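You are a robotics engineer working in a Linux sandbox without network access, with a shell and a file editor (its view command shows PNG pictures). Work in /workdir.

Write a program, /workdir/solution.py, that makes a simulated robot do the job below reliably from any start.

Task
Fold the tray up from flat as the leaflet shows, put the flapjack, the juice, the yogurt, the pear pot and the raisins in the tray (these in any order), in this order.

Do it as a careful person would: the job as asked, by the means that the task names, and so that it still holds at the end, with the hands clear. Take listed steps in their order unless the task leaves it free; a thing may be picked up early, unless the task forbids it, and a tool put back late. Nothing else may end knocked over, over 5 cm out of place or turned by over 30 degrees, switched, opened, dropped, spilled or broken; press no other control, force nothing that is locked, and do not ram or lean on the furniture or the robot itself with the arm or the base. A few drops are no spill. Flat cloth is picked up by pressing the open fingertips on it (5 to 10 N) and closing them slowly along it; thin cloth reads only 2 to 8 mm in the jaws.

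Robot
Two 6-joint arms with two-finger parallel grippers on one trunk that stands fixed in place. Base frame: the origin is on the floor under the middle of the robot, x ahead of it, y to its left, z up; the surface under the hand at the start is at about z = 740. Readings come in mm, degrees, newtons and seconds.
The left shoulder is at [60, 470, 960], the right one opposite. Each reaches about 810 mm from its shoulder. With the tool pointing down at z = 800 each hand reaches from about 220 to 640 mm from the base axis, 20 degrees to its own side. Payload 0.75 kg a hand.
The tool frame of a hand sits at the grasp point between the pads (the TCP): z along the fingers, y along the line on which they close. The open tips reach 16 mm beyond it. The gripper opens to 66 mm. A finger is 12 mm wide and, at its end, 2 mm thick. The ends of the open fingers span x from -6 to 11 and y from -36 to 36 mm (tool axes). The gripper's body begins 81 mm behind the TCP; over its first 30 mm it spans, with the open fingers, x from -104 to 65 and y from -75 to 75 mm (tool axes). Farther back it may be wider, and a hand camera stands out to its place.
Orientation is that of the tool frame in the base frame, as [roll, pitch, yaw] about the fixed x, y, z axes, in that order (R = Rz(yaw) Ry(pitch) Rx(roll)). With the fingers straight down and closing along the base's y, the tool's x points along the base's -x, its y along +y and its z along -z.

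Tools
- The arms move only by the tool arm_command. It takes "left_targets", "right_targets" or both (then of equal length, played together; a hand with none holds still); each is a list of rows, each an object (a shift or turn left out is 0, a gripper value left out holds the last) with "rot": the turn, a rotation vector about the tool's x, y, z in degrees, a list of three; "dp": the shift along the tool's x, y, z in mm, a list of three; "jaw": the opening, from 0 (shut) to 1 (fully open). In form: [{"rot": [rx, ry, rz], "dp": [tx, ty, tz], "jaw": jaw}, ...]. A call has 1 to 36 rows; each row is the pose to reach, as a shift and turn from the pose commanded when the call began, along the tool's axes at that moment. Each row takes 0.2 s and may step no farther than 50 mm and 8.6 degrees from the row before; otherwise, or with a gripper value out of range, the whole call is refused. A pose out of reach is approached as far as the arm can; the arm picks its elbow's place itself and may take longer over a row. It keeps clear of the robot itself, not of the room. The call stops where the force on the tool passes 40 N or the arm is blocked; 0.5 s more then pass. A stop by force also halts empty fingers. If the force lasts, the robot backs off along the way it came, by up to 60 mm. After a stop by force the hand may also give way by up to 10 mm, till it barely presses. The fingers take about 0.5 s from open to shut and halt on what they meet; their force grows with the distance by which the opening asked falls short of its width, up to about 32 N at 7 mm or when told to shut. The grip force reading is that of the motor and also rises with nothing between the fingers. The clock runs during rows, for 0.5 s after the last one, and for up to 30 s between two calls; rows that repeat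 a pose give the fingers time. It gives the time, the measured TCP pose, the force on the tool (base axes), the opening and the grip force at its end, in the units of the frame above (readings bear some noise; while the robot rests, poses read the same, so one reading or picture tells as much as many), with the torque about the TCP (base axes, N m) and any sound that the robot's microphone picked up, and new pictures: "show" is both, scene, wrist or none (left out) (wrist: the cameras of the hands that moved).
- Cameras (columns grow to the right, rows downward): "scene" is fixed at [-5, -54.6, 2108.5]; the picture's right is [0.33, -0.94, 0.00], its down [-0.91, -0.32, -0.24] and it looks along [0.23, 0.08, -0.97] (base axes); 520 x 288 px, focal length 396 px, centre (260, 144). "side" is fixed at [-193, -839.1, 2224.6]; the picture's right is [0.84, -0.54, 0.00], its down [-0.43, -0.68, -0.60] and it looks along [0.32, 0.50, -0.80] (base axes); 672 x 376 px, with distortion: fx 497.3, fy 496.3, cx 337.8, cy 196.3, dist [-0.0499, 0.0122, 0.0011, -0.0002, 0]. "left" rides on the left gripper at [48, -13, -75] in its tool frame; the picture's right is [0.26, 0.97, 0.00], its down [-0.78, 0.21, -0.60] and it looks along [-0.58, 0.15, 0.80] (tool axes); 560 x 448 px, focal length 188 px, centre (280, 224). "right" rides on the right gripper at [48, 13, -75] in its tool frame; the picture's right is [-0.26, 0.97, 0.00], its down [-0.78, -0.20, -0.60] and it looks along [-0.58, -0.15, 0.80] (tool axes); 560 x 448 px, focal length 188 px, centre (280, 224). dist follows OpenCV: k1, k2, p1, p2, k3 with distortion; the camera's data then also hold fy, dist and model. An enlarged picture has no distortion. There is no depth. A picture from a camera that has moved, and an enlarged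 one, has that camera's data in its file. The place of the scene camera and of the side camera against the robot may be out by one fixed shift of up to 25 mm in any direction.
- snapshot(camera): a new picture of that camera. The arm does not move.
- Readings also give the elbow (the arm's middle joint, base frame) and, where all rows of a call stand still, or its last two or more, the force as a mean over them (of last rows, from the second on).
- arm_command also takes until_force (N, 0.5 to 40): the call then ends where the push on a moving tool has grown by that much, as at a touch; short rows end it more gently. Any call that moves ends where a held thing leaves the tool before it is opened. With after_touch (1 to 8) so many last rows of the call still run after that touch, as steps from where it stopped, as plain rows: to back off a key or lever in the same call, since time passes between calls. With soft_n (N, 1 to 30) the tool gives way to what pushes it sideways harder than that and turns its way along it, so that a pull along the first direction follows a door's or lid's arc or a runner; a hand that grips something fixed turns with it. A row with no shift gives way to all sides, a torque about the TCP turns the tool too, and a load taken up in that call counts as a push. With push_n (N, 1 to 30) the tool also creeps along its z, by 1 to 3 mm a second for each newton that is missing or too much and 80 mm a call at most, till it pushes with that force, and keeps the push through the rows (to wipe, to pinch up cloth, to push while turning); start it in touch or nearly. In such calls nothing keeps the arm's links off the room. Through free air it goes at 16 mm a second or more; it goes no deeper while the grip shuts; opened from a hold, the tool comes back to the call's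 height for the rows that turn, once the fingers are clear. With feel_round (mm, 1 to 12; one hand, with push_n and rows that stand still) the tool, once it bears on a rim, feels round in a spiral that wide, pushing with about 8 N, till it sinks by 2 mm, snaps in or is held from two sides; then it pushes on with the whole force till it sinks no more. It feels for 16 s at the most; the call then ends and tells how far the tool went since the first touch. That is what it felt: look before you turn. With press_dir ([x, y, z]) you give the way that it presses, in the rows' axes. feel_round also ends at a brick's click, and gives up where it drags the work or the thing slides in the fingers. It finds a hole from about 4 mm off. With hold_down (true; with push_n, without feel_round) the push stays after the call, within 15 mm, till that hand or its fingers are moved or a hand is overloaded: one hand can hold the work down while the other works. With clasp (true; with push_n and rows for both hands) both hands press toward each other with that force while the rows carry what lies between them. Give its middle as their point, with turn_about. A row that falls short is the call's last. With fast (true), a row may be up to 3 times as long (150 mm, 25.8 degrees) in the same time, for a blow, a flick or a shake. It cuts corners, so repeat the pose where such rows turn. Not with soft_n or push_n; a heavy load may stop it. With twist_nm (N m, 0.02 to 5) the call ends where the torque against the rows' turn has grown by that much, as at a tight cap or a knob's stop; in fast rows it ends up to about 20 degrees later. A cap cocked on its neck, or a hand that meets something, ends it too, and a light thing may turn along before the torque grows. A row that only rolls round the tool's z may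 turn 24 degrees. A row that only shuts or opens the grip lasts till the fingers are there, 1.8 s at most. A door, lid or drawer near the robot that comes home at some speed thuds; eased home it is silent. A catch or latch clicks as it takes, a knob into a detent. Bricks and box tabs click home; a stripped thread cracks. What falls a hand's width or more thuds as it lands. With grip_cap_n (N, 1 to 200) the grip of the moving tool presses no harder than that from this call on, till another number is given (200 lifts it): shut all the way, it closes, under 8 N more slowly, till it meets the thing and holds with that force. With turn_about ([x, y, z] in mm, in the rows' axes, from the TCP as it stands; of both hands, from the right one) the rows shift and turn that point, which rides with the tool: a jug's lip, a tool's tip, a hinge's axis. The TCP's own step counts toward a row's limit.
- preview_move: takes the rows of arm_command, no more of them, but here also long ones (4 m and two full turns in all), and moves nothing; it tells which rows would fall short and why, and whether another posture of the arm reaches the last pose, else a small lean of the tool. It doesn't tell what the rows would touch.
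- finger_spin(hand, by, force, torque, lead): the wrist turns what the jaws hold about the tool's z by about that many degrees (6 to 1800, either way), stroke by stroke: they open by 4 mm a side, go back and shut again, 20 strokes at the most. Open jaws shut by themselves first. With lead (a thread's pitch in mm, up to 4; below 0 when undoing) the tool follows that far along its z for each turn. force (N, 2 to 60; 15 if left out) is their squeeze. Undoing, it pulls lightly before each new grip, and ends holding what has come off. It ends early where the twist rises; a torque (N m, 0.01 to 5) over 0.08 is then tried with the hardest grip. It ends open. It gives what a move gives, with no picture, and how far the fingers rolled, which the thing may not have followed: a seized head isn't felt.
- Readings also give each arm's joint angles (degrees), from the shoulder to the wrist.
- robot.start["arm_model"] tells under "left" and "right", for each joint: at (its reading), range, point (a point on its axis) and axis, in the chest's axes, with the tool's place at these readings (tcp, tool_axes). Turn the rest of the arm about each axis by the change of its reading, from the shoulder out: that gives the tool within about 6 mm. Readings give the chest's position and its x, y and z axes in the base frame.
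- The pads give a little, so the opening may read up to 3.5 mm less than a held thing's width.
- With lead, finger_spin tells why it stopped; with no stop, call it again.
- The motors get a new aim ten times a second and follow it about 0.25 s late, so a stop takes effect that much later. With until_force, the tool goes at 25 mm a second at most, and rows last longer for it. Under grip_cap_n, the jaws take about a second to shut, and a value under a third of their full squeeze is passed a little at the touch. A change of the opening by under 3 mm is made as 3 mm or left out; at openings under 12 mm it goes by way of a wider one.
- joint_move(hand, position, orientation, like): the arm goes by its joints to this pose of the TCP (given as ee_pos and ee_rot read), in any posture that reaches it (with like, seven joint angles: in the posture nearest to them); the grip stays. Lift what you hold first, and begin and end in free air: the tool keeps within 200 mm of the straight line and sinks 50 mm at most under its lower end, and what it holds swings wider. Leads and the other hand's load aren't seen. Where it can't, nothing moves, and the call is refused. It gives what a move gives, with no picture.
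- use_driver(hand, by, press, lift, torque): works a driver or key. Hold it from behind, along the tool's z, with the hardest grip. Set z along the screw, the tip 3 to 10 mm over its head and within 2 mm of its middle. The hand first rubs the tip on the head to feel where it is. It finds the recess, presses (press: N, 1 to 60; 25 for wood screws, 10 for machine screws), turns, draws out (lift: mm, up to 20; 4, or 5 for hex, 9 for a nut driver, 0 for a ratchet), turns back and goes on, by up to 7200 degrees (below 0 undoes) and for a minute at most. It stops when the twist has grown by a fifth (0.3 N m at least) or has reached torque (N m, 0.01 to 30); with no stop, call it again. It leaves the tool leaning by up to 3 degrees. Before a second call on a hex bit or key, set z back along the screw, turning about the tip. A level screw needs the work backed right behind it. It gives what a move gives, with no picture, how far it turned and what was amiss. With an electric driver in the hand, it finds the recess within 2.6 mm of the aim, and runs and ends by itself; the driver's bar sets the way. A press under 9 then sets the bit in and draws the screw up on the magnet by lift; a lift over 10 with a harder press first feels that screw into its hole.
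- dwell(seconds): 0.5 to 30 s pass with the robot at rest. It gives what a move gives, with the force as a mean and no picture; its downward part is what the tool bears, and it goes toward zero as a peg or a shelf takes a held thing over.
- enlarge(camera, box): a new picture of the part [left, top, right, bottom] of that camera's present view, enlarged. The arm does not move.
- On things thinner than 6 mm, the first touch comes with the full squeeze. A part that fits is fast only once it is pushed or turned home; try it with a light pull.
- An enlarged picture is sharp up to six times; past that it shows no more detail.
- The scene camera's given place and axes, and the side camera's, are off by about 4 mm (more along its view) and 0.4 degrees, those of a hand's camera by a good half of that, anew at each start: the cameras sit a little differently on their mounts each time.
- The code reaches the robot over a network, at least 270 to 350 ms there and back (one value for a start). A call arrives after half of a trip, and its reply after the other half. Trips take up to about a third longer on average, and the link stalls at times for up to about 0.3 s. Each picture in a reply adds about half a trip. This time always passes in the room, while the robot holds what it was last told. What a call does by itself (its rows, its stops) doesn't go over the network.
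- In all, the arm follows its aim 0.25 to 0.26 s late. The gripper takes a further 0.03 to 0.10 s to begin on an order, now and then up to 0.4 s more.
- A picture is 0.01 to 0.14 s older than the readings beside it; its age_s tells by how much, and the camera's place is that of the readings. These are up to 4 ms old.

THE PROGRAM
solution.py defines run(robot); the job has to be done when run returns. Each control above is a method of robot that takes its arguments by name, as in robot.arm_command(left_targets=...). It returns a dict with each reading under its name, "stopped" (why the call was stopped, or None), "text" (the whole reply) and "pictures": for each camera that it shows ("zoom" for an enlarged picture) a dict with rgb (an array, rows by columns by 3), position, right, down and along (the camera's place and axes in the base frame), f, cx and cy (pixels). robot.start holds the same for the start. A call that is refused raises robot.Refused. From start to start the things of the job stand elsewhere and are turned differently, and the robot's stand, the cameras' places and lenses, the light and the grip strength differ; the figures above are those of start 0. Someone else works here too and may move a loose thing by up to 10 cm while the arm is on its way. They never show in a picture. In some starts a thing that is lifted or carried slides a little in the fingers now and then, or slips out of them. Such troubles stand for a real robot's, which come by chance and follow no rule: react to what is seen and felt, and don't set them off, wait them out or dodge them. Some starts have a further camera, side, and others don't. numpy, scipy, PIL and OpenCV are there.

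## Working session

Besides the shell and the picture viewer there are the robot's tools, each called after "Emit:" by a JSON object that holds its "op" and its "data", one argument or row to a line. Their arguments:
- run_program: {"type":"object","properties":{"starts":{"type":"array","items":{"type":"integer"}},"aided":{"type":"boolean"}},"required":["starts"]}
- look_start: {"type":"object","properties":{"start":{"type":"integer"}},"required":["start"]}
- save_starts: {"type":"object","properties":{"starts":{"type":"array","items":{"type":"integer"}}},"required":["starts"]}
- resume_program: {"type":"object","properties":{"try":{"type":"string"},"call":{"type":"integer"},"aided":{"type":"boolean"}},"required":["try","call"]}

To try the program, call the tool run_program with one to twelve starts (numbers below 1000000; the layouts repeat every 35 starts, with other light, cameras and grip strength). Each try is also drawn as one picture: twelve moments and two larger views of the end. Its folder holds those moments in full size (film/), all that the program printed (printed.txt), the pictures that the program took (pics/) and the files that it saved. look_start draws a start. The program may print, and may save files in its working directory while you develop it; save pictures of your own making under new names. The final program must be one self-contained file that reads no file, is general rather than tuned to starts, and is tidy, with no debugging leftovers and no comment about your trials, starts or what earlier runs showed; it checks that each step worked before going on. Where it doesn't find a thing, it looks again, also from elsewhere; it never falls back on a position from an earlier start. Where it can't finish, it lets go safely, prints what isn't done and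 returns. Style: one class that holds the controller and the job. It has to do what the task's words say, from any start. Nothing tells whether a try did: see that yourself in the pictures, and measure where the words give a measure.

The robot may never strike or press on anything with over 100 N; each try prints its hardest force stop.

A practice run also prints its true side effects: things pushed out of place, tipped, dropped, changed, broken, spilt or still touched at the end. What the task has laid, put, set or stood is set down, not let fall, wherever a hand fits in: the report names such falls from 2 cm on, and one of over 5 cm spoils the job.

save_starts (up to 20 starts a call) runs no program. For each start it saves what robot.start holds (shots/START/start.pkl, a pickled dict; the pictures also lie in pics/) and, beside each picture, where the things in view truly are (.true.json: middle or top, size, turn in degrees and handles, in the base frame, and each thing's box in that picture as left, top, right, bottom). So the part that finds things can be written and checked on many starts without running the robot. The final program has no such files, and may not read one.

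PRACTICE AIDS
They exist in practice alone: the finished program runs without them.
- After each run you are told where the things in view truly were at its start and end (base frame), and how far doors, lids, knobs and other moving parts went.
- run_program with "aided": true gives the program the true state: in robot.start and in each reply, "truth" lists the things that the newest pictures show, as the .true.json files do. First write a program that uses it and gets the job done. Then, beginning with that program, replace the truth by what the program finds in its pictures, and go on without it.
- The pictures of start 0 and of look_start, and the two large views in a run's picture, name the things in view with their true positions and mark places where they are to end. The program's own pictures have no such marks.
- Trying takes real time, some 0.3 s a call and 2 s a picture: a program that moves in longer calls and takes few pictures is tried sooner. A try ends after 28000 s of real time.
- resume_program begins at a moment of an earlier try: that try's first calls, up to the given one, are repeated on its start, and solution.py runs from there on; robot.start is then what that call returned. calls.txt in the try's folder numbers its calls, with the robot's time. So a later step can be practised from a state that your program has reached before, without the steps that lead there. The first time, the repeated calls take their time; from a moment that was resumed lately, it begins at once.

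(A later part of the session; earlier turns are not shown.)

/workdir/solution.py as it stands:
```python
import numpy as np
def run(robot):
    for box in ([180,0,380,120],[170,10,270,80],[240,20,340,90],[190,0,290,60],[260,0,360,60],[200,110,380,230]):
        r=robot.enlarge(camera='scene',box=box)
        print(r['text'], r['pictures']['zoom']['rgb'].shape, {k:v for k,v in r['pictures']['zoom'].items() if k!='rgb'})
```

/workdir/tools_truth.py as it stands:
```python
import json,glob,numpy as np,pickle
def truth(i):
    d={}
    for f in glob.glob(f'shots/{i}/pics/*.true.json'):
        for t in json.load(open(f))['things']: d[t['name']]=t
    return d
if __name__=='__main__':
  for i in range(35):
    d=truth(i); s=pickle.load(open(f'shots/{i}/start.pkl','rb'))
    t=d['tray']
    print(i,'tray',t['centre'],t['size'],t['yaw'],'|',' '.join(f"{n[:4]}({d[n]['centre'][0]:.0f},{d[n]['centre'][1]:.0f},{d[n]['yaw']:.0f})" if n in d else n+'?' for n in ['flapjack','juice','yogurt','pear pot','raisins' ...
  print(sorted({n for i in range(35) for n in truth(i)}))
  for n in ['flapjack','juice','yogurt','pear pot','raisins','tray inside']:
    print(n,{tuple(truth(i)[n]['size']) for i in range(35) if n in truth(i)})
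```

View /workdir/v/m1.png

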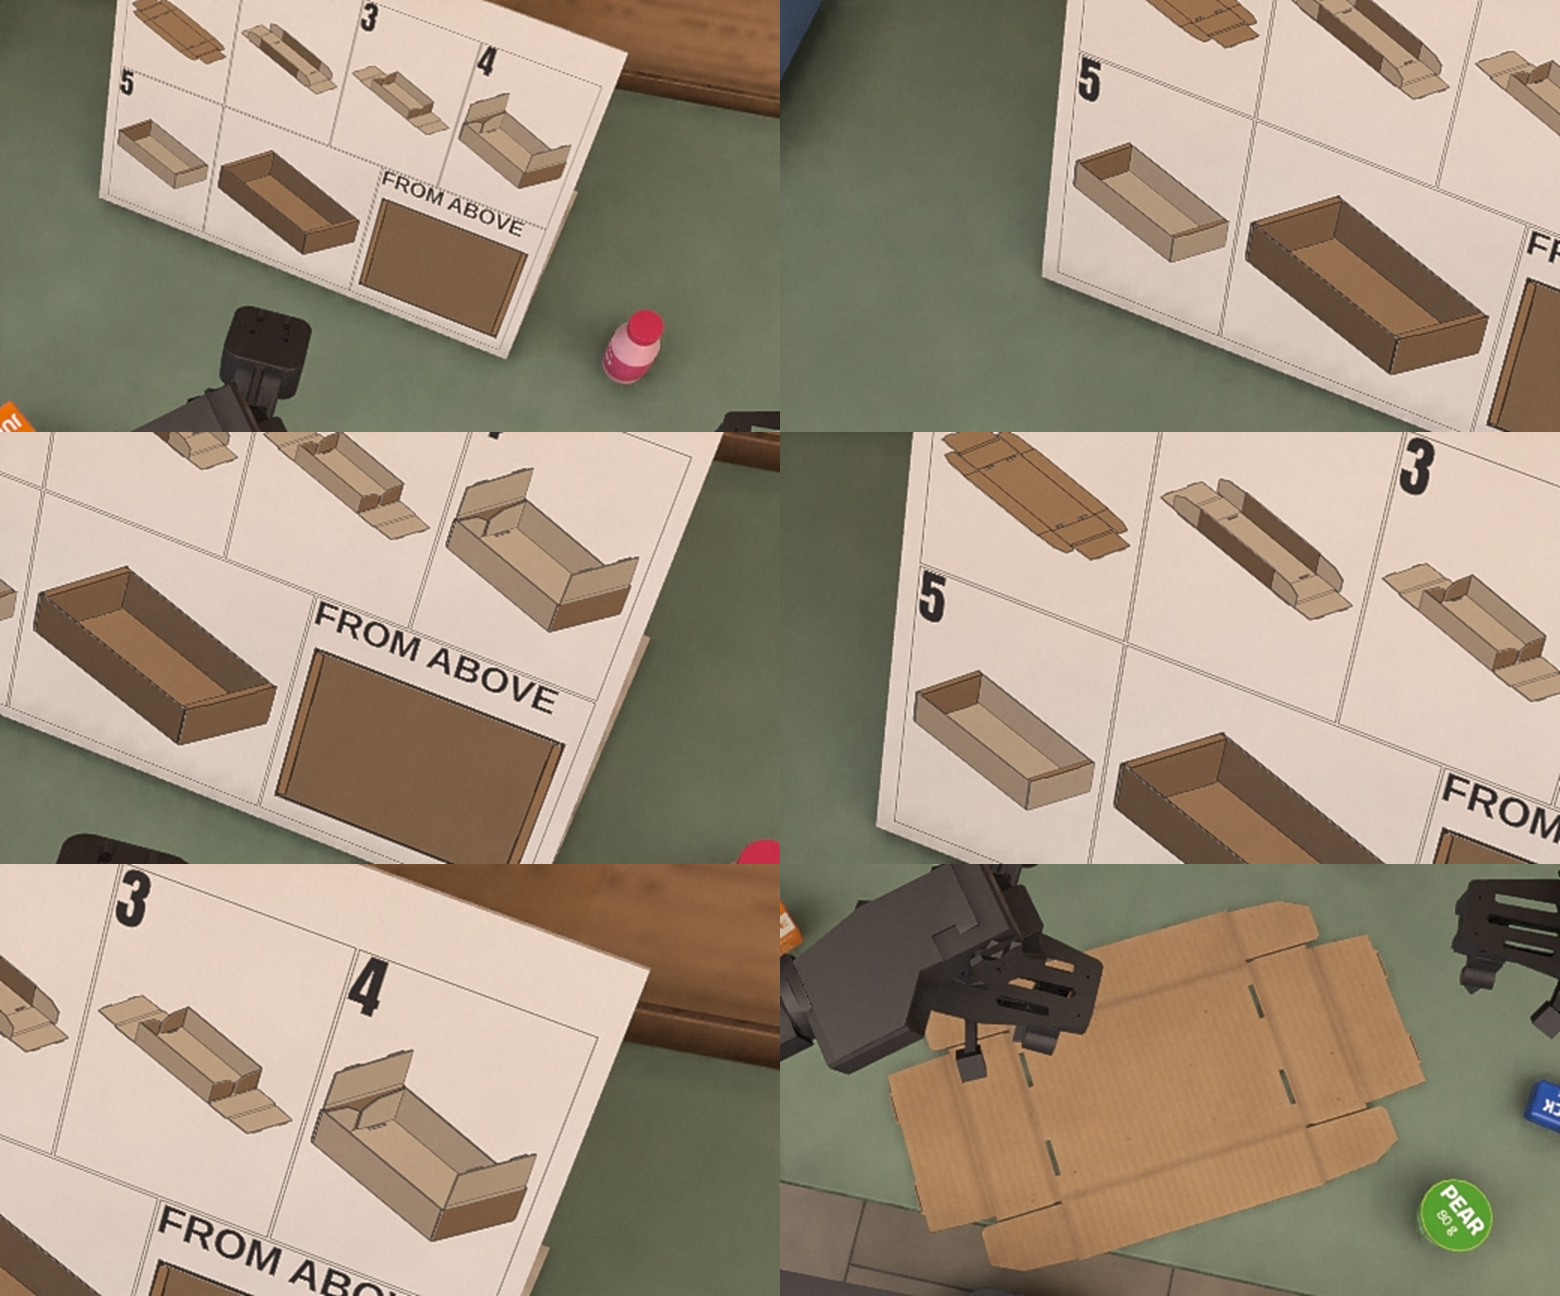

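```bash
cd /workdir; cat > geo.py <<'E'
from tools_truth import *
from collections import defaultdict
acc=defaultdict(lambda:defaultdict(list))
for i in range(35):
    d=truth(i); t=d['tray']; c=np.array(t['centre']); a=np.radians(t['yaw'])
    R=np.array([[np.cos(a),-np.sin(a),0],[np.sin(a),np.cos(a),0],[0,0,1]])
    for n,v in d.items():
        if n.startswith('tray '):
            for k in ('centre','pivot','top'):
                if k in v: acc[n][k].append(R.T@(np.array(v[k])-c))
            if 'handles' in v: acc[n]['h'].append(R.T@(np.array(v['handles'][0])-c))
            if 'axis' in v: acc[n]['axis'].append(R.T@np.array(v['axis']))
    if 'leaflet' in d: print(i,d['leaflet'])
    if 'disposables pack' in d: print(i,d['disposables pack'])
for n in sorted(acc):
    print(n)
    for k,v in acc[n].items(): print('   ',k,np.round(np.mean(v,0),1),np.round(np.std(v,0),1),len(v))
E
python3 geo.py
```

```text
11 {'name': 'leaflet', 'centre': [662.0, -19.0, 873.0], 'size': [420.0, 193.0, 265.0], 'yaw': -97.0, 'tilt': 0, 'foot_top_z': [740.0, 1005.0], 'box': [109, 214, 341, 391]}
32 {'name': 'disposables pack', 'centre': [764.0, 440.0, 810.0], 'size': [160.0, 160.0, 140.0], 'yaw': -100.0, 'tilt': 0, 'foot_top_z': [740.0, 880.0], 'box': [104, 286, 221, 402]}
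tray back wall
    centre [  0.  103.2   0. ] [0.7 0.4 0. ] 20
    pivot [ 0.  76.4  0. ] [0.7 0.2 0. ] 20
    axis [ 1. -0.  0.] [0. 0. 0.] 20
tray front wall
    centre [  -0.3 -103.2    0. ] [0.6 0.4 0. ] 26
    pivot [ -0.2 -76.7   0. ] [0.5 0.4 0. ] 26
    axis [-1.  0.  0.] [0. 0. 0.] 26
tray inside
    top [0.1 4.  2. ] [0.4 0.3 0. ] 35
tray left back ear
    centre [-144.3  102.     0. ] [0.5 0.8 0. ] 22
    pivot [-109.9  103.8    0. ] [0.6 0.7 0. ] 22
    h [-174.3   97.9    0. ] [0.7 1.  0. ] 22
    axis [0. 1. 0.] [0. 0. 0.] 22
tray left front ear
    centre [-144.4 -101.7    0. ] [0.7 0.8 0. ] 27
    pivot [-110.1 -103.8    0. ] [0.7 0.7 0. ] 27
    h [-174.5  -97.7    0. ] [0.6 0.9 0. ] 27
    axis [0. 1. 0.] [0. 0. 0.] 27
tray left inner wall
    centre [-199.3    0.2    0. ] [0.4 1.1 0. ] 29
    pivot [-173.1    0.2    0. ] [0.4 0.9 0. ] 29
    h [-2.174e+02  2.000e-01  0.000e+00] [0.3 1.1 0. ] 29
    axis [0. 1. 0.] [0. 0. 0.] 29
tray left outer wall
    centre [-1.4e+02  1.0e-01  0.0e+00] [0.4 0.7 0. ] 32
    pivot [-1.133e+02  1.000e-01  0.000e+00] [0.4 0.7 0. ] 32
    axis [0. 1. 0.] [0. 0. 0.] 32
tray left wall top
    centre [-169.9    0.3    0. ] [0.3 0.9 0. ] 30
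    pivot [-166.4    0.2    0. ] [0.4 0.9 0. ] 30
    axis [0. 1. 0.] [0. 0. 0.] 30
tray right back ear
    centre [144.3 101.7   0. ] [0.6 0.9 0. ] 20
    pivot [109.9 103.6   0. ] [0.7 0.8 0. ] 20
    h [174.3  97.6   0. ] [0.7 1.  0. ] 20
    axis [ 0. -1.  0.] [0. 0. 0.] 20
tray right front ear
    centre [ 144.1 -102.2    0. ] [0.6 0.8 0. ] 24
    pivot [ 109.6 -104.1    0. ] [0.6 0.6 0. ] 24
    h [174.2 -98.3   0. ] [0.6 0.9 0. ] 24
    axis [-0. -1.  0.] [0. 0. 0.] 24
tray right inner wall
    centre [199.2  -0.3   0. ] [0.3 1.2 0. ] 24
    pivot [ 1.73e+02 -1.00e-01  0.00e+00] [0.4 1.1 0. ] 24
    h [217.2  -0.3   0. ] [0.4 1.2 0. ] 24
    axis [-0. -1.  0.] [0. 0. 0.] 24
tray right outer wall
    centre [139.9  -0.2   0. ] [0.4 0.9 0. ] 28
    pivot [113.2  -0.2   0. ] [0.3 0.8 0. ] 28
    axis [-0. -1.  0.] [0. 0. 0.] 28
tray right wall top
    centre [169.8  -0.3   0. ] [0.4 1.  0. ] 27
    pivot [166.3  -0.2   0. ] [0.4 1.  0. ] 27
    axis [-0. -1.  0.] [0. 0. 0.] 27
```

View /workdir/runs/003_start1/film.png

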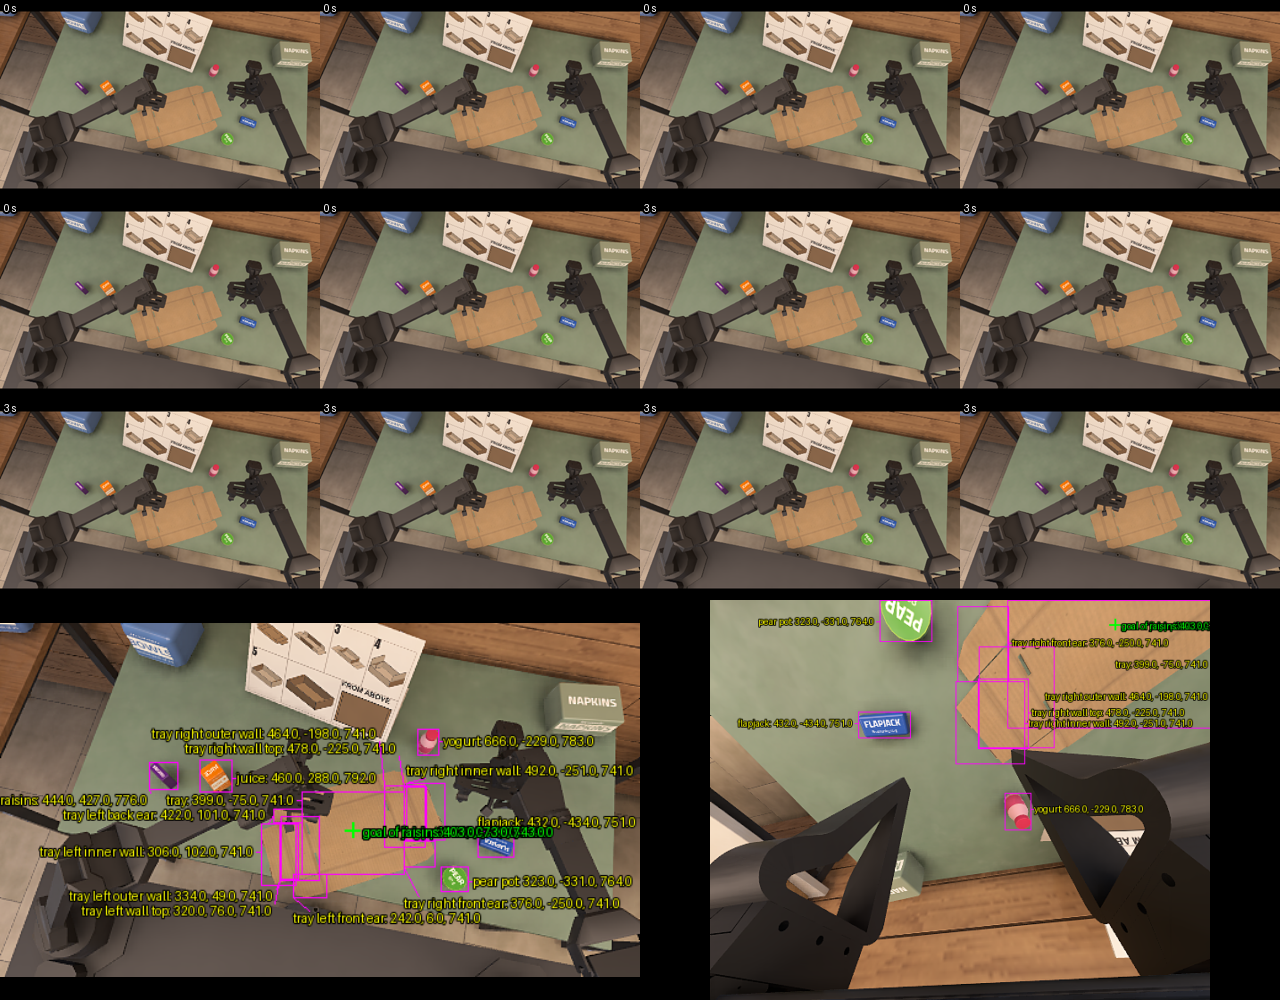

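```bash
mkdir -p /workdir/dev; cd /workdir; cat > dev/lib0.py <<'E'
import numpy as np, cv2, time, pickle
from scipy.spatial.transform import Rotation as Rot
np.set_printoptions(precision=1, suppress=True, linewidth=200)
def rpy(a): return Rot.from_euler('xyz', a, degrees=True).as_matrix()
def rv(v): return Rot.from_rotvec(v, degrees=True).as_matrix()
def tv(R): return Rot.from_matrix(R).as_rotvec(degrees=True)
def unit(v): v=np.array(v,float); return v/np.linalg.norm(v)
def frame(z,y):
    z=unit(z); y=np.array(y,float); y=unit(y-z*(y@z)); return np.column_stack([np.cross(y,z),y,z])
DOWN=frame([0,0,-1],[0,1,0])
def project(pic,P):
    d=np.atleast_2d(P)-pic['position']; z=d@pic['along']
    return np.stack([pic['cx']+pic['f']*(d@pic['right'])/z, pic['cy']+pic['f']*(d@pic['down'])/z],-1)
class Bot:
    def __init__(s,robot):
        s.r=robot; s.last=robot.start; s.cmd={}; s.jaw={}; s.log=[]
        for h in ('left','right'):
            s.cmd[h]=s.pose(h); s.jaw[h]=s.last[h+'_grip_width']/66
    def pose(s,h): return np.array(s.last[h+'_ee_pos']), rpy(s.last[h+'_ee_rot'])
    def rep(s,h,tag=''):
        p,R=s.pose(h); c,C=s.cmd[h]
        print(tag,h[0],'t',s.last['t'],'p',p,'e',p-c,'er',tv(R@C.T),'F',np.array(s.last[h+'_ft_force']),'w',s.last[h+'_grip_width'],s.last[h+'_finger_force'],s.last['stopped'] or '')
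    def path(s,h,wps,step=40,ang=8):
        p,R=s.cmd[h]; j=s.jaw[h]; out=[]
        for w in wps:
            q=p if w[0] is None else np.array(w[0],float); Q=R if len(w)<2 or w[1] is None else w[1]; k=j if len(w)<3 or w[2] is None else w[2]
            d=tv(Q@R.T); n=max(1,int(np.ceil(max(np.linalg.norm(q-p)/step,np.linalg.norm(d)/ang))))
            for i in range(1,n+1): out.append((p+(q-p)*i/n, rv(d*i/n)@R, j+(k-j)*i/n))
            p,R,j=q,Q,k
        return out
    def play(s,paths,show=None,**kw):
        n=max(len(v) for v in paths.values())
        paths={h:v+[v[-1]]*(n-len(v)) for h,v in paths.items()}
        for a in range(0,n,36):
            args={}
            for h,v in paths.items():
                p0,R0=s.cmd[h]
                args[h+'_targets']=[dict(dp=(R0.T@(p-p0)).tolist(),rot=tv(R0.T@R).tolist(),jaw=float(np.clip(j,0,1))) for p,R,j in v[a:a+36]]
                p,R,j=v[a:a+36][-1]; s.cmd[h]=(p,R); s.jaw[h]=j
            if show and a+36>=n: args['show']=show
            s.last=s.r.arm_command(**args,**kw)
            s.log.append({k:v for k,v in s.last.items() if k!='pictures'})
            if s.last['stopped']: break
        return s.last
    def go(s,h,*wps,step=40,ang=8,show=None,**kw):
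        return s.play({h:s.path(h,wps,step,ang)},show,**kw)
    def zoom(s,cam,P,half):
        pic=s.r.start['pictures'][cam]; u,v=project(pic,np.array(P,float))[0]
        k=half*pic['f']/((np.array(P)-pic['position'])@pic['along'])
        H,W=pic['rgb'].shape[:2]
        return s.r.enlarge(camera=cam,box=[int(max(0,u-k*W/H)),int(max(0,v-k)),int(min(W,u+k*W/H)),int(min(H,v+k))])
E
cat > dev/e1.py <<'E'
def run(robot):
    b=Bot(robot); t0=time.time()
    r=b.play({'left':b.path('left',[([300,330,1000],DOWN)]),'right':b.path('right',[([380,-200,900],DOWN)])},show='both')
    print(r['text']); print(r.keys()); print(time.time()-t0)
    print(r.get('truth'))
    for p in ([380,-200,850],[380,-200,900],[380,-150,900],[380,-200,900],[430,-200,900],[380,-200,900],[380,-200,800]):
        b.go('right',(p,)); b.rep('right'); print(time.time()-t0)
    for i in range(5):
        b.go('right',([380,-200,800+2*(i+1)],)); b.rep('right')
    for i in range(5):
        b.go('right',([380,-200+2*(i+1),810],)); b.rep('right')
    r=robot.dwell(seconds=2); b.last=r; b.rep('right'); print(r['text'])
    b.go('right',([380,-130,800],None,0),show='wrist'); b.rep('right')
    r=b.go('right',([380,-130,740],),step=5,until_force=4,show='wrist'); b.rep('right'); print(r['text'])
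    b.zoom('side',[380,-130,800],100)
    print(time.time()-t0)
    print(robot.preview_move(right_targets=[dict(dp=[0,0,-100]),dict(dp=[-500,0,-100])])['text'])
    r=robot.joint_move(hand='right',position=[380,-200,900],orientation=[180,0,180]); print(r['text'])
E
cat dev/lib0.py dev/e1.py > solution.py
```

```text
(no output)
```

Emit:
{"op": "run_program", "data": {
  "starts": [31],
  "aided": true
}}

```text
start 31: the program ran to its end; ended at 33 s after 24 calls; force stops 0; side effects: none; picture: runs/004_start31/film.png
truly, at the start (base frame, mm): tray middle [396.0, -55.0, 741.0], turned -91.0 degrees; flapjack middle [475.0, -439.0, 751.0], turned 65.0 degrees; tray inside top [400.0, -55.0, 743.0], turned -91.0 degrees; juice middle [430.0, 334.0, 792.0], turned 59.0 degrees; yogurt middle [352.0, -473.0, 783.0], turned -104.0 degrees; pear pot middle [301.0, -353.0, 764.0], turned -169.0 degrees; raisins middle [366.0, 260.0, 776.0], turned 171.0 degrees; tray left outer wall middle [399.0, 85.0, 741.0], turned to 0.0 degrees (shut 90.0, open 0.0); tray right inner wall middle [392.0, -254.0, 741.0], turned to 0.0 degrees (shut 90.0, open 0.0); tray left front ear middle [297.0, 91.0, 741.0], turned to 0.0 degrees (shut 90.0, open 0.0); tray left wall top middle [399.0, 115.0, 741.0], turned to 0.0 degrees (shut 90.0, open 0.0); tray right wall top middle [392.0, -225.0, 741.0], turned to 0.0 degrees (shut 90.0, open 0.0); tray front wall middle [293.0, -53.0, 741.0], turned to 0.0 degrees (shut 90.0, open 0.0); tray left inner wall middle [400.0, 144.0, 741.0], turned to 0.0 degrees (shut 90.0, open 0.0); tray right outer wall middle [393.0, -195.0, 741.0], turned to 0.0 degrees (shut 90.0, open 0.0); tray right front ear middle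 [291.0, -198.0, 741.0], turned to 0.0 degrees (shut 90.0, open 0.0)
truly, at the end (base frame, mm): tray middle [396.0, -56.0, 742.0], turned -91.0 degrees; flapjack middle [475.0, -439.0, 751.0], turned 65.0 degrees; tray inside top [400.0, -56.0, 743.0], turned -91.0 degrees; juice middle [430.0, 334.0, 792.0], turned 59.0 degrees; yogurt middle [352.0, -473.0, 783.0], turned -104.0 degrees; pear pot middle [301.0, -353.0, 764.0], turned -169.0 degrees; raisins middle [366.0, 260.0, 776.0], turned 171.0 degrees; tray right outer wall middle [393.0, -196.0, 742.0], turned to 0.0 degrees (shut 90.0, open 0.0); tray right wall top middle [392.0, -225.0, 742.0], turned to -0.0 degrees (shut 90.0, open 0.0); tray right inner wall middle [392.0, -255.0, 742.0], turned to -0.0 degrees (shut 90.0, open 0.0); tray right front ear middle [291.0, -198.0, 742.0], turned to 0.0 degrees (shut 90.0, open 0.0); tray right back ear middle [495.0, -202.0, 742.0], turned to 0.0 degrees (shut 90.0, open 0.0); tray front wall middle [293.0, -54.0, 742.0], turned to 0.0 degrees (shut 90.0, open 0.0); tray back wall middle [499.0, -58.0, 742.0], turned to 0.0 degrees (shut 90.0, open 0.0); tray left outer wall middle [398.0, 84.0, 742.0], turned to -0.0 degrees (shut 90.0, open 0.0); tray left inner wall middle [400.0, 144.0, 741.0], turned to -0.0 degrees (shut 90.0, open 0.0)
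truly, parts that move: tray left outer wall turns from 90 (shut) to 0 (open) degrees: 0 at the start, 0 to 0 on the way, -0 at the end; tray right inner wall turns from 90 (shut) to 0 (open) degrees: 0 at the start, 0 to 0 on the way, -0 at the end; tray left front ear turns from 90 (shut) to 0 (open) degrees: 0 at the start, 0 to 0 on the way, 0 at the end; tray left wall top turns from 90 (shut) to 0 (open) degrees: 0 at the start, 0 to 0 on the way, 0 at the end; tray right wall top turns from 90 (shut) to 0 (open) degrees: 0 at the start, 0 to 0 on the way, -0 at the end; tray front wall turns from 90 (shut) to 0 (open) degrees: 0 at the start, 0 to 0 on the way, 0 at the end; tray left inner wall turns from 90 (shut) to 0 (open) degrees: 0 at the start, 0 to 0 on the way, -0 at the end; tray right outer wall turns from 90 (shut) to 0 (open) degrees: 0 at the start, 0 to 0 on the way, 0 at the end
.0]
right_ft_force: [-4.4, -2.8, -0.5]
right_mean force: [-2.71, -2.78, -0.01]
right_wrist_torque: [0.1, -0.14, 0.04]
right_grip_width: 66.0
right_finger_force: 0.1
right_joint angles: [40.9, 27.6, 0.0, 101.6, -0.1, 51.0, 40.9]
right_elbow: [204.9, -344.0, 1198.1]
chest position: [0.1, 0.0, 960.0]
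chest axes: [[1.0, 0.0, 0.0], [0.0, 1.0, 0.0], [0.0, 0.0, 1.0]]
 r t 27.3 p [ 381.  -133.   802.6] e [ 1.  -3.   2.6] er [-0.  -0.4 -0.1] F [-3.  -3.3  1.6] w 0.0 25.5 
 r t 30.6 p [ 382.6 -130.1  760. ] e [ 2.6 -0.1 20. ] er [-0.  -0.5 -0.1] F [1.7 1.3 6.4] w 0.0 25.5 stopped in row 11 (right hand): the force on the tool changed by as much as was asked; the commanded pose now lies on the row's line, as far along as the tool got
t: 30.6
left_ee_pos: [299.1, 328.3, 999.6]
left_ee_rot: [-179.7, -0.3, -180.0]
left_ft_force: [0.0, -0.3, -0.6]
left_wrist_torque: [-0.06, -0.02, 0.01]
left_grip_width: 66.0
left_finger_force: 0.1
left_joint angles: [30.4, -13.9, 0.0, 116.6, 0.4, 77.4, 30.2]
left_elbow: [48.0, 477.0, 1265.9]
right_ee_pos: [382.6, -130.1, 760.0]
right_ee_rot: [-180.0, 0.5, 179.9]
right_ft_force: [1.7, 1.3, 6.4]
right_wrist_torque: [0.01, -0.01, 0.01]
right_grip_width: 0.0
right_finger_force: 25.5
right_joint angles: [46.7, 39.8, 0.0, 90.3, -0.5, 49.6, 47.0]
right_elbow: [223.2, -296.9, 1153.0]
right joints allow a turn about the tool's z of: [120.0, -220.0]
chest position: [0.0, 0.0, 960.0]
chest axes: [[1.0, 0.0, 0.0001], [0.0, 1.0, 0.0], [-0.0001, 0.0, 1.0]]
stopped in row 11 (right hand): the force on the tool changed by as much as was asked; the commanded pose now lies on the row's line, as far along as the tool got
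34.97988176345825
right hand would fall short: row 2 (row 2: the arm is stretched; short by 331.0 mm and 0.0 degrees; no clear posture reaches the last pose from here)
t: 33.1
left_ee_pos: [299.1, 328.3, 999.6]
left_ee_rot: [-179.7, -0.3, -180.0]
left_ft_force: [-1.3, 0.4, -0.9]
left_wrist_torque: [-0.04, -0.07, -0.01]
left_grip_width: 66.0
left_finger_force: 0.1
left_joint angles: [30.4, -13.9, 0.0, 116.6, 0.4, 77.4, 30.2]
left_elbow: [48.0, 477.0, 1265.9]
right_ee_pos: [377.9, -199.3, 882.7]
right_ee_rot: [-178.7, -1.3, 179.9]
right_ft_force: [3.5, 3.5, -1.1]
right_wrist_torque: [0.08, -0.12, 0.01]
right_grip_width: 0.0
right_finger_force: 26.2
right_joint angles: [40.5, 20.0, 0.0, 97.6, -0.1, 64.3, 40.5]
right_elbow: [180.8, -367.1, 1222.1]
chest position: [0.1, 0.0, 960.0]
chest axes: [[1.0, 0.0, 0.0], [0.0, 1.0, 0.0], [0.0, 0.0, 1.0]]
```

```bash
cd /workdir; head -c 9000 runs/004_start31/printed.txt | cut -c1-700; ls runs/004_start31/pics; cat runs/004_start31/calls.txt
```

```text
t: 2.3
left_ee_pos: [299.6, 327.2, 1000.0]
left_ee_rot: [-179.8, -0.3, 179.9]
left_ft_force: [3.6, -1.4, 0.9]
left_wrist_torque: [0.06, 0.1, -0.02]
left_grip_width: 66.0
left_finger_force: 0.1
left_joint angles: [30.6, -13.7, 0.0, 116.4, 0.4, 77.5, 30.4]
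left_elbow: [49.0, 476.9, 1266.0]
right_ee_pos: [379.3, -202.8, 901.4]
right_ee_rot: [-179.7, 0.1, 179.7]
right_ft_force: [-2.7, -2.2, -0.2]
right_wrist_torque: [-0.07, 0.12, 0.02]
right_grip_width: 66.0
right_finger_force: 0.0
right_joint angles: [40.1, 17.2, 0.0, 98.0, -0.3, 65.0, 40.4]
right_elbow: [171.0, -376.3, 1229.0]
left joints allow a turn about the tool's z of: [200.0, -140.0]
right joints allow a turn about the tool's z of: [130.0, -210.0]
chest position: [0.1, 0.0, 960.0]
chest axes: [[1.0, 0.0, 0.0], [0.0, 1.0, 0.0], [0.0, 0.0, 1.0]]
dict_keys(['stopped', 'text', 't', 'left_ee_pos', 'left_ee_rot', 'left_ft_force', 'left_wrist_torque', 'left_grip_width', 'left_finger_force', 'left_joint angles', 'left_elbow', 'right_ee_pos', 'right_ee_rot', 'right_ft_force', 'right_wrist_torque', 'right_grip_width', 'right_finger_force', 'right_joint angles', 'right_elbow', "left joints allow a turn about the tool's z of", "right joints allow a turn about the tool's z of", 'chest position', 'chest axes', 'truth', 'pictures'])
3.2829527854919434
[{'name': 'tray', 'centre': [396.0, -55.0, 741.0], 'size': [226.0, 153.0, 3.0], 'yaw': -91.0, 'tilt': 0, 'foot_top_z': [740.0, 743.0]}, {'name': 'flapjack', 'centre': [475.0, -439.0, 751.0], 'size': [80.0, 36.0, 22.0], 'yaw': 65.0, 'tilt': 0, 'foot_top_z': [740.0, 762.0]}, {'name': 'tray inside', 'top': [400.0, -55.0, 743.0], 'size': [182.0, 126.0], 'yaw': -91.0}, {'name': 'juice', 'centre': [430.0, 334.0, 792.0], 'size': [48.0, 38.0, 105.0], 'yaw': 59.0, 'tilt': 0, 'foot_top_z': [740.0, 845.0]}, {'name': 'yogurt', 'centre': [352.0, -473.0, 783.0], 'size': [42.0, 42.0, 86.0], 'yaw': -104.0, 'tilt': 0, 'foot_top_z': [740.0, 826.0]}, {'name': 'pear pot', 'centre': [301.0, -353.0, 764.0], 'size
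 r t 4.3 p [ 383.  -199.5  856.2] e [3.  0.5 6.2] er [ 0.1 -0.6 -0.2] F [1.4 0.8 1.1] w 66.0 0.0 
5.400683403015137
 r t 5.6 p [ 378.6 -203.1  886.1] e [ -1.4  -3.1 -13.9] er [-1.3  1.1 -0.3] F [ 0.7  0.  -2.5] w 66.0 0.0 
6.630665302276611
 r t 6.8 p [ 381.2 -154.5  902.2] e [ 1.2 -4.5  2.2] er [ 0.  -0.3 -0. ] F [-3.4 -2.7 -1.3] w 66.0 0.0 
7.913944721221924
 r t 8.2 p [ 380.4 -200.7  889.4] e [  0.4  -0.7 -10.6] er [-1.2  1.2  0. ] F [ 3.6  3.8 -1.1] w 66.0 0.1 
9.239977598190308
 r t 9.5 p [ 428.3 -200.6  903.3] e [-1.7 -0.6  3.3] er [ 0.  -0.2 -0. ] F [-4.1 -2.8 -0.1] w 66.0 0.1 
10.841922283172607
 r t 10.8 p [ 381.6 -200.9  890.6] e [ 1.6 -0.9 -9.4] er [-1.2  1.2  0. ] F [ 4.9  3.5 -0.4] w 66.0 0.1 
12.18616509437561
 r t 12.3 p [ 383.7 -197.9  806.6] e [3.7 2.1 6.6] er [ 0.2 -0.4  0. ] F [0.1 0.7 2.3] w 66.0 0.1 
13.712727308273315
 r t 13.5 p [ 383.  -198.4  805. ] e [3.  1.6 3. ] er [ 0.1 -0.3  0. ] F [0.4 1.  1.1] w 66.0 0.0 
 r t 14.6 p [ 382.9 -198.4  805. ] e [2.9 1.6 1. ] er [ 0.1 -0.3  0. ] F [1.3 1.3 1. ] w 66.0 0.1 
 r t 15.6 p [ 382.4 -199.2  804.6] e [ 2.4  0.8 -1.4] er [-0.1 -0.1 -0. ] F [1.1 0.5 0.2] w 66.0 0.1 
 r t 16.7 p [ 381.5 -199.6  804.9] e [ 1.5  0.4 -3.1] er [-0.3  0.1  0. ] F [ 1.5  1.  -1.1] w 66.0 0.1 
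 r t 17.8 p [ 380.7 -200.4  804.8] e [ 0.7 -0.4 -5.2] er [-0.5  0.4  0. ] F [ 1.8  1.  -0.8] w 66.0 0.0 
 r t 18.8 p [ 380.3 -200.7  804.8] e [ 0.3 -2.7 -5.2] er [-0.5  0.5  0. ] F [-0.8 -0.4 -0.7] w 66.0 0.0 
 r t 19.9 p [ 379.8 -200.3  805.1] e [-0.2 -4.3 -4.9] er [-0.6  0.5  0. ] F [-1.3 -1.4 -1. ] w 66.0 0.0 
 r t 21.0 p [ 379.7 -198.4  805.9] e [-0.3 -4.4 -4.1] er [-0.5  0.4  0. ] F [-2.1 -2.1 -0.2] w 66.0 0.1 
 r t 22.1 p [ 380.  -196.1  807.5] e [ 0.  -4.1 -2.5] er [-0.4  0.3  0. ] F [-2.5 -2.2 -0.2] w 66.0 0.0 
 r t 23.1 p [ 380.4 -193.3  808.9] e [ 0.4 -3.3 -1.1] er [-0.2  0.1  0. ] F [-1.6 -2.3 -0.2] w 66.0 0.1 
 r t 26.0 p [ 380.5 -193.1  809.1] e [ 0.5 -3.1 -0.9] er [-0.2 -0.   0. ] F [-4.4 -2.8 -0.5] w 66.0 0.1 
t: 26.0
left_ee_pos: [299.0, 328.3, 999.7]
left_ee_rot: [-179.7, -0.3, -180.0]
left_ft_force: [3.8, -1.3, 0.6]
left_mean force: [3.27, -2.08, 1.09]
left_wrist_torque: [0.08, 0.07, 0.0]
left_grip_width: 66.0
left_finger_force: 0.1
left_joint angles: [30.4, -13.9, 0.0, 116.6, 0.4, 77.4, 30.2]
left_elbow: [48.0, 477.0, 1265.9]
right_ee_pos: [380.5, -193.1, 809.1]
right_ee_rot: [-179.8, 0.0, -180.0]
right_ft_force: [-4.4, -2.8, -0.5]
right_mean force: [-2.71, -2.78, -0.01]
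right_wrist_torque: [0.1, -0.14, 0.04]
right_grip_width: 66.0
right_finger_force: 0.1
right_joint angles: [40.9, 27.6, 0.0, 101.6, -0.1, 51.0, 40.9]
right_elbow: [204.9, -344.0, 1198.1]
chest position: [0.1, 0.0, 960.0]
chest axes: [[1.0, 0.0, 0.0], [0.0, 1.0, 0.0], [0.0, 0.0, 1.0]]
 r t 27.3 p [ 381.  -133.   802.6] e [ 1.  -3.   2.6] er [-0.  -0.4 -0.1] F [-3.  -3.3  1.6] w 0.0 25.5 
 r t 30.6 p [ 382.6 -130.1  760. ] e [ 2.6 -0.1 20. ] er [-0.  -0.5 -0.1] F [1.7 1.3 6.4] w 0.0 25.5 stopped in row 11 (right hand): the force on the tool changed by as much as was asked; the commanded pose now lies on the row's line, as far along as the tool got
t: 30.6
left_ee_pos: [299.1, 328.3, 999.6]
left_ee_rot: [-179.7, -0.3, -180.0]
left_ft_force: [0.0, -0.3, -0.6]
left_wrist_torque: [-0.06, -0.02, 0.01]
left_grip_width: 66.0
left_finger_force: 0.1
left_joint angles: [30.4, -13.9, 0.0, 116.6, 0.4, 77.4, 30.2]
left_elbow: [48.0, 477.0, 1265.9]
right_ee_pos: [382.6, -130.1, 760.0]
right_ee_rot: [-180.0, 0.5, 179.9]
right_ft_force: [1.7, 1.3, 6.4]
right_wrist_torque: [0.01, -0.01, 0.01]
right_grip_width: 0.0
right_finger_force: 25.5
right_joint angles: [46.7, 39.8, 0.0, 90.3, -0.5, 49.6, 47.0]
right_elbow: [223.2, -296.9, 1153.0]
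right joints allow a turn about the tool's z of: [120.0, -220.0]
chest position: [0.0, 0.0, 960.0]
chest axes: [[1.0, 0.0, 0.0001], [0.0, 1.0, 0.0], [-0.0001, 0.0, 1.0]]
stopped in row 11 (right hand): the force on the tool changed by as much as was asked; the commanded pose now lies on the row's line, as far along as the tool got
34.97988176345825
right hand would fall short: row 2 (row 2: the arm is stretched; short by 331.0 mm and 0.0 degrees; no clear posture reaches the last pose from here)
t: 33.1
left_ee_pos: [299.1, 328.3, 999.6]
left_ee_rot: [-179.7, -0.3, -180.0]
left_ft_force: [-1.3, 0.4, -0.9]
left_wrist_torque: [-0.04, -0.07, -0.01]
left_grip_width: 66.0
left_finger_force: 0.1
left_joint angles: [30.4, -13.9, 0.0, 116.6, 0.4, 77.4, 30.2]
left_elbow: [48.0, 477.0, 1265.9]
right_ee_pos: [377.9, -199.3, 882.7]
right_ee_rot: [-178.7, -1.3, 179.9]
right_ft_force: [3.5, 3.5, -1.1]
right_wrist_torque: [0.08, -0.12, 0.01]
right_grip_width: 0.0
right_finger_force: 26.2
right_joint angles: [40.5, 20.0, 0.0, 97.6, -0.1, 64.3, 40.5]
right_elbow: [180.8, -367.1, 1222.1]
chest position: [0.1, 0.0, 960.0]
chest axes: [[1.0, 0.0, 0.0], [0.0, 1.0, 0.0], [0.0, 0.0, 1.0]]
000_left.json
000_left.png
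000_right.json
000_right.png
000_scene.json
000_scene.png
000_side.json
000_side.png
001_left.json
001_left.png
001_right.json
001_right.png
001_scene.json
001_scene.png
024_right.json
024_right.png
025_right.json
025_right.png
026_zoom.json
026_zoom.png
1 2.3 s arm_command
2 4.3 s arm_command
3 5.6 s arm_command
4 6.8 s arm_command
5 8.2 s arm_command
6 9.5 s arm_command
7 10.8 s arm_command
8 12.3 s arm_command
9 13.5 s arm_command
10 14.6 s arm_command
11 15.6 s arm_command
12 16.7 s arm_command
13 17.8 s arm_command
14 18.8 s arm_command
15 19.9 s arm_command
16 21.0 s arm_command
17 22.1 s arm_command
18 23.1 s arm_command
19 26.0 s dwell
20 27.3 s arm_command
21 30.6 s arm_command
22 31.1 s enlarge
23 31.6 s preview_move
24 33.1 s joint_move
```

```bash
cd /workdir; cat > dev/mont.py <<'E'
import sys,glob
from PIL import Image, ImageDraw
def mont(fs,out,cols=2,w=780):
    ims=[]
    for f in fs:
        m=Image.open(f).convert('RGB'); m=m.resize((w,int(m.height*w/m.width)),Image.LANCZOS)
        ImageDraw.Draw(m).text((4,4),f.split('/')[-1],fill=(255,255,0)); ims.append(m)
    rows=[ims[i:i+cols] for i in range(0,len(ims),cols)]
    W=Image.new('RGB',(w*cols,sum(max(m.height for m in r) for r in rows))); y=0
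    for r in rows:
        for i,m in enumerate(r): W.paste(m,(i*w,y))
        y+=max(m.height for m in r)
    W.save(out)
if __name__=='__main__':
    cols=int(sys.argv[1]); w=int(sys.argv[2]); mont(sys.argv[3:],'/workdir/v/m.png',cols,w)
E
P=runs/004_start31/pics; python3 dev/mont.py 2 780 $P/001_right.png $P/024_right.png $P/025_right.png $P/026_zoom.png
```

```text
(no output)
```

View /workdir/v/m.png

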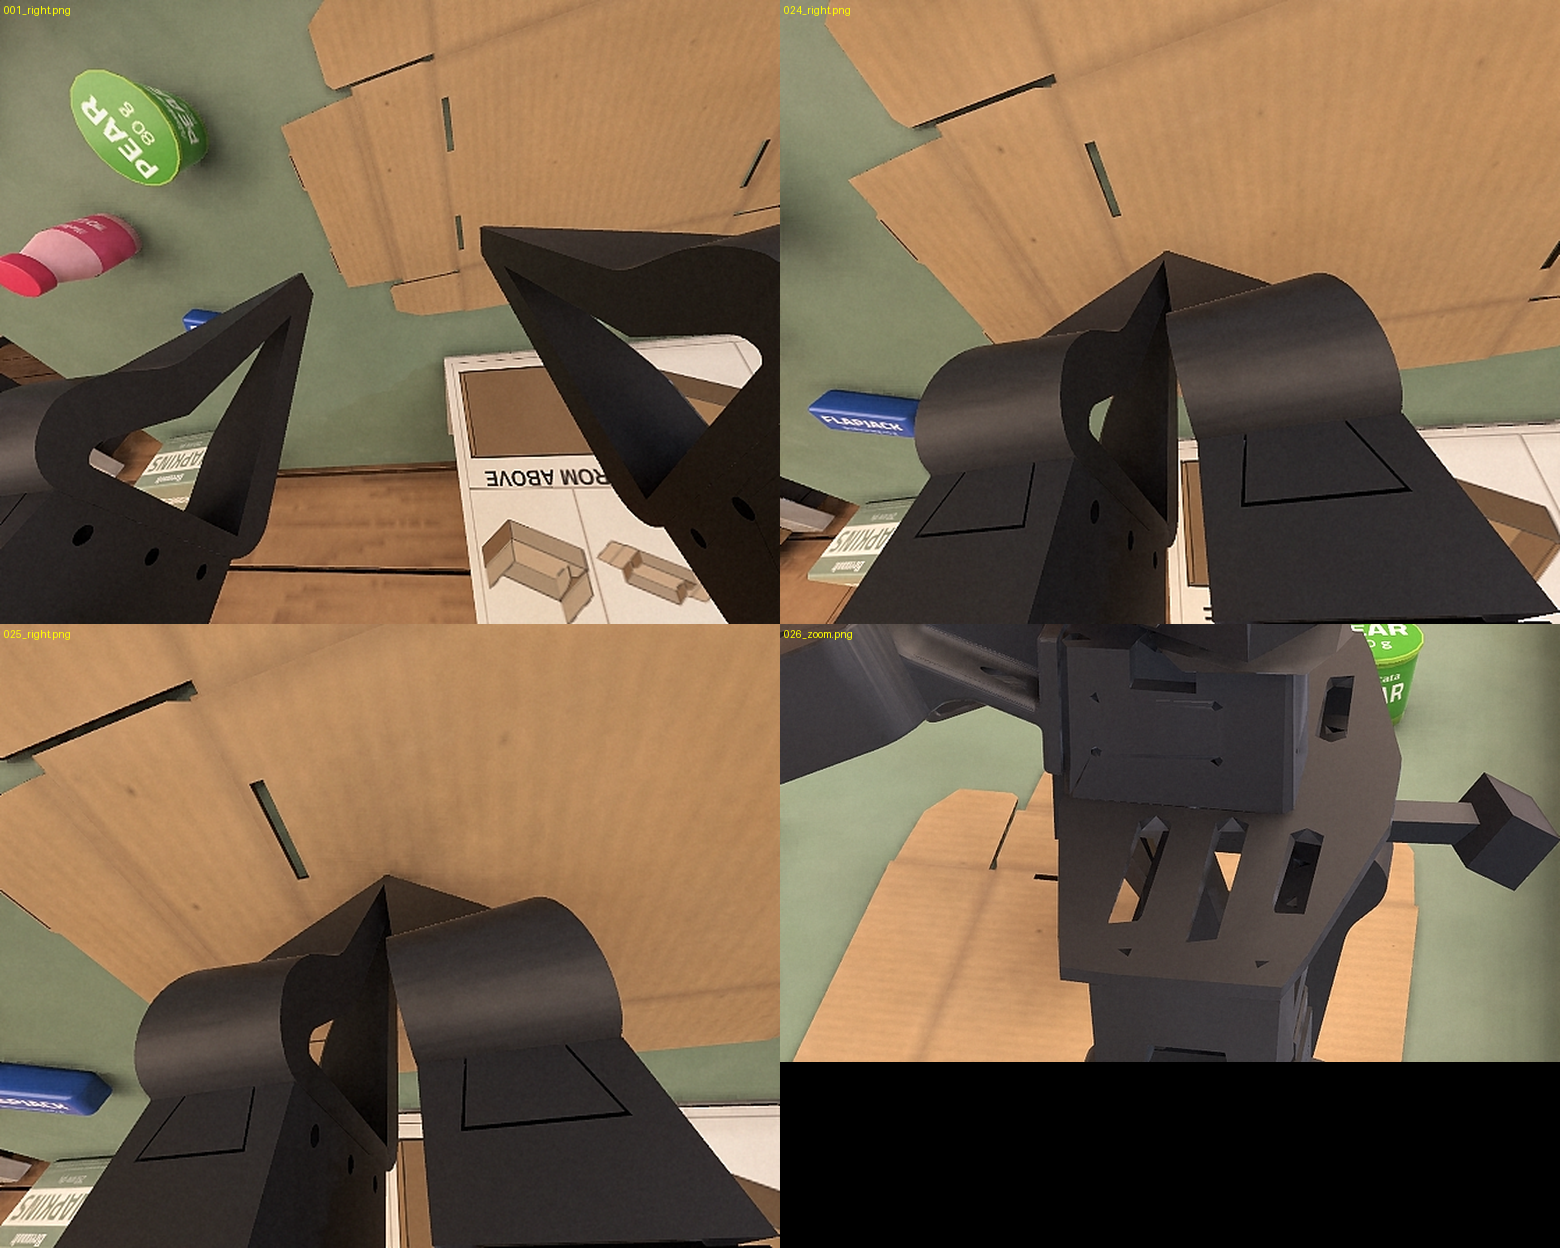

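```bash
cd /workdir; cat > dev/e2.py <<'E'
def run(robot):
    b=Bot(robot)
    b.go('left',([300,430,1000],DOWN))
    cam=robot.start['pictures']['scene']['position']
    P=np.array([450,-50,1000.])
    up=unit(cam-P); z=unit(np.cross(up,[0.73,-0.68,0])); z=z*np.sign(z[1]); side=np.cross(z,up)
    out=[]
    def shot(tag):
        b.go('right',(None,)); b.rep('right',tag)
        p,R=b.pose('right')
        for c,half in ((p-R[:,2]*25,65),(p-R[:,2]*90,130)):
            r=b.zoom('scene',c,half); out.append((tag,p,R,r['pictures']['zoom']))
    R=frame(z,side)
    if R[2,0]>0: R=frame(z,-side)
    b.go('right',(P,R,1)); shot('top_open')
    b.go('right',(P,R,0),(P,),(P,),(P,)); shot('top_shut')
    b.go('right',(P,R@rv([0,0,90]),1),(P,),(P,)); shot('side_open')
    b.go('right',(P,R@rv([0,0,90]),0),(P,),(P,)); shot('side_shut')
    b.go('right',(P,R,1),(P,R@rv([0,0,-90]),1),(P,R@rv([0,0,-170]),1)); shot('bottom_open')
    pickle.dump(out,open('fingers.pkl','wb'))
E
cat dev/lib0.py dev/e2.py > solution.py
```

```text
(no output)
```

Emit:
{"op": "run_program", "data": {
  "starts": [2]
}}

```text
start 2: the program ran to its end; ended at 30 s after 21 calls; force stops 0; side effects: none; picture: runs/005_start2/film.png
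truly, at the start (base frame, mm): tray middle [395.0, -61.0, 741.0], turned 97.0 degrees; flapjack middle [547.0, -313.0, 751.0], turned 25.0 degrees; tray inside top [391.0, -62.0, 743.0], turned 97.0 degrees; juice middle [374.0, 277.0, 792.0], turned -137.0 degrees; yogurt middle [382.0, -321.0, 783.0], turned -11.0 degrees; pear pot middle [268.0, -413.0, 764.0], turned 18.0 degrees; raisins middle [218.0, 156.0, 776.0], turned -76.0 degrees; tray right outer wall middle [378.0, 78.0, 741.0], turned to 0.0 degrees (shut 90.0, open 0.0); tray right wall top middle [375.0, 107.0, 741.0], turned to 0.0 degrees (shut 90.0, open 0.0); tray right back ear middle [277.0, 70.0, 741.0], turned to 0.0 degrees (shut 90.0, open 0.0); tray right inner wall middle [372.0, 136.0, 741.0], turned to 0.0 degrees (shut 90.0, open 0.0); tray back wall middle [292.0, -74.0, 741.0], turned to 0.0 degrees (shut 90.0, open 0.0); tray right front ear middle [479.0, 94.0, 741.0], turned to 0.0 degrees (shut 90.0, open 0.0); tray left inner wall middle [418.0, -259.0, 741.0], turned to 0.0 degrees (shut 90.0, open 0.0); tray front wall middle [497.0, -49.0, 741.0], turned to 0.0 degrees (shut 90.0, open 0.0); tray left wall top middle [415.0, -230.0, 741.0], turned to 0.0 degrees (shut 90.0, open 0.0)
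truly, at the end (base frame, mm): tray middle [395.0, -61.0, 741.0], turned 97.0 degrees; flapjack middle [547.0, -313.0, 751.0], turned 25.0 degrees; tray inside top [391.0, -62.0, 743.0], turned 97.0 degrees; juice middle [374.0, 277.0, 792.0], turned -137.0 degrees; yogurt middle [382.0, -321.0, 783.0], turned -11.0 degrees; pear pot middle [268.0, -413.0, 764.0], turned 18.0 degrees; raisins middle [218.0, 156.0, 776.0], turned -76.0 degrees; tray front wall middle [497.0, -49.0, 741.0], turned to 0.0 degrees (shut 90.0, open 0.0); tray left front ear middle [513.0, -193.0, 741.0], turned to 0.0 degrees (shut 90.0, open 0.0); tray left outer wall middle [411.0, -200.0, 741.0], turned to 0.0 degrees (shut 90.0, open 0.0); tray left wall top middle [415.0, -230.0, 741.0], turned to 0.0 degrees (shut 90.0, open 0.0); tray back wall middle [292.0, -74.0, 741.0], turned to 0.0 degrees (shut 90.0, open 0.0); leaflet middle [715.0, 6.0, 873.0], turned -82.0 degrees; tray left inner wall middle [418.0, -259.0, 741.0], turned to 0.0 degrees (shut 90.0, open 0.0); tray right front ear middle [479.0, 94.0, 741.0], turned to 0.0 degrees (shut 90.0, open 0.0); tray right outer wall middle [378.0, 78.0, 741.0], turned to 0.0 degrees (shut 90.0, open 0.0)
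truly, parts that move: tray right outer wall turns from 90 (shut) to 0 (open) degrees: 0 at the start, 0 to 0 on the way, 0 at the end; tray right wall top turns from 90 (shut) to 0 (open) degrees: 0 at the start, 0 to 0 on the way, 0 at the end; tray right back ear turns from 90 (shut) to 0 (open) degrees: 0 at the start, 0 to 0 on the way, 0 at the end; tray right inner wall turns from 90 (shut) to 0 (open) degrees: 0 at the start, 0 to 0 on the way, 0 at the end; tray back wall turns from 90 (shut) to 0 (open) degrees: 0 at the start, 0 to 0 on the way, 0 at the end; tray right front ear turns from 90 (shut) to 0 (open) degrees: 0 at the start, 0 to 0 on the way, 0 at the end; tray left inner wall turns from 90 (shut) to 0 (open) degrees: 0 at the start, 0 to 0 on the way, 0 at the end; tray front wall turns from 90 (shut) to 0 (open) degrees: 0 at the start, 0 to 0 on the way, 0 at the end
top_open r t 7.8 p [ 446.   -63.6 1002.6] e [ -4.  -13.6   2.6] er [-2.2  6.5 -2.6] F [-2.9 -2.6  1.9] w 66.1 0.0 
top_shut r t 11.7 p [ 446.2  -63.3 1001.8] e [ -3.8 -13.3   1.8] er [-2.   6.  -2.8] F [-2.3 -3.1  1.9] w 0.0 24.8 
side_open r t 15.8 p [ 446.   -63.  1001.5] e [ -4.  -13.    1.5] er [-53.9 -47.2 -30.9] F [-2.3 -1.7  0. ] w 65.7 0.2 
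side_shut r t 19.5 p [ 446.3  -63.1 1001.3] e [ -3.7 -13.1   1.3] er [-53.9 -47.1 -30.8] F [-1.7 -2.5  1.3] w 0.0 26.2 
bottom_open r t 29.4 p [ 445.6  -62.9 1002.3] e [ -4.4 -12.9   2.3] er [-53.4 -47.2 -30.8] F [-2.7 -2.2  1.5] w 66.1 0.0
```

```bash
cd /workdir; ls runs/005_start2 runs/005_start2/pics | head -50; python3 dev/mont.py 2 780 $(ls runs/005_start2/pics/*zoom.png | head -6)
```

```text
runs/005_start2:
calls.txt
film
film.png
fingers.pkl
pics
printed.txt
solution.py

runs/005_start2/pics:
000_left.json
000_left.png
000_right.json
000_right.png
000_scene.json
000_scene.png
000_side.json
000_side.png
005_zoom.json
005_zoom.png
006_zoom.json
006_zoom.png
009_zoom.json
009_zoom.png
011_zoom.json
011_zoom.png
014_zoom.json
014_zoom.png
015_zoom.json
015_zoom.png
019_zoom.json
019_zoom.png
020_zoom.json
020_zoom.png
024_zoom.json
024_zoom.png
025_zoom.json
025_zoom.png
```

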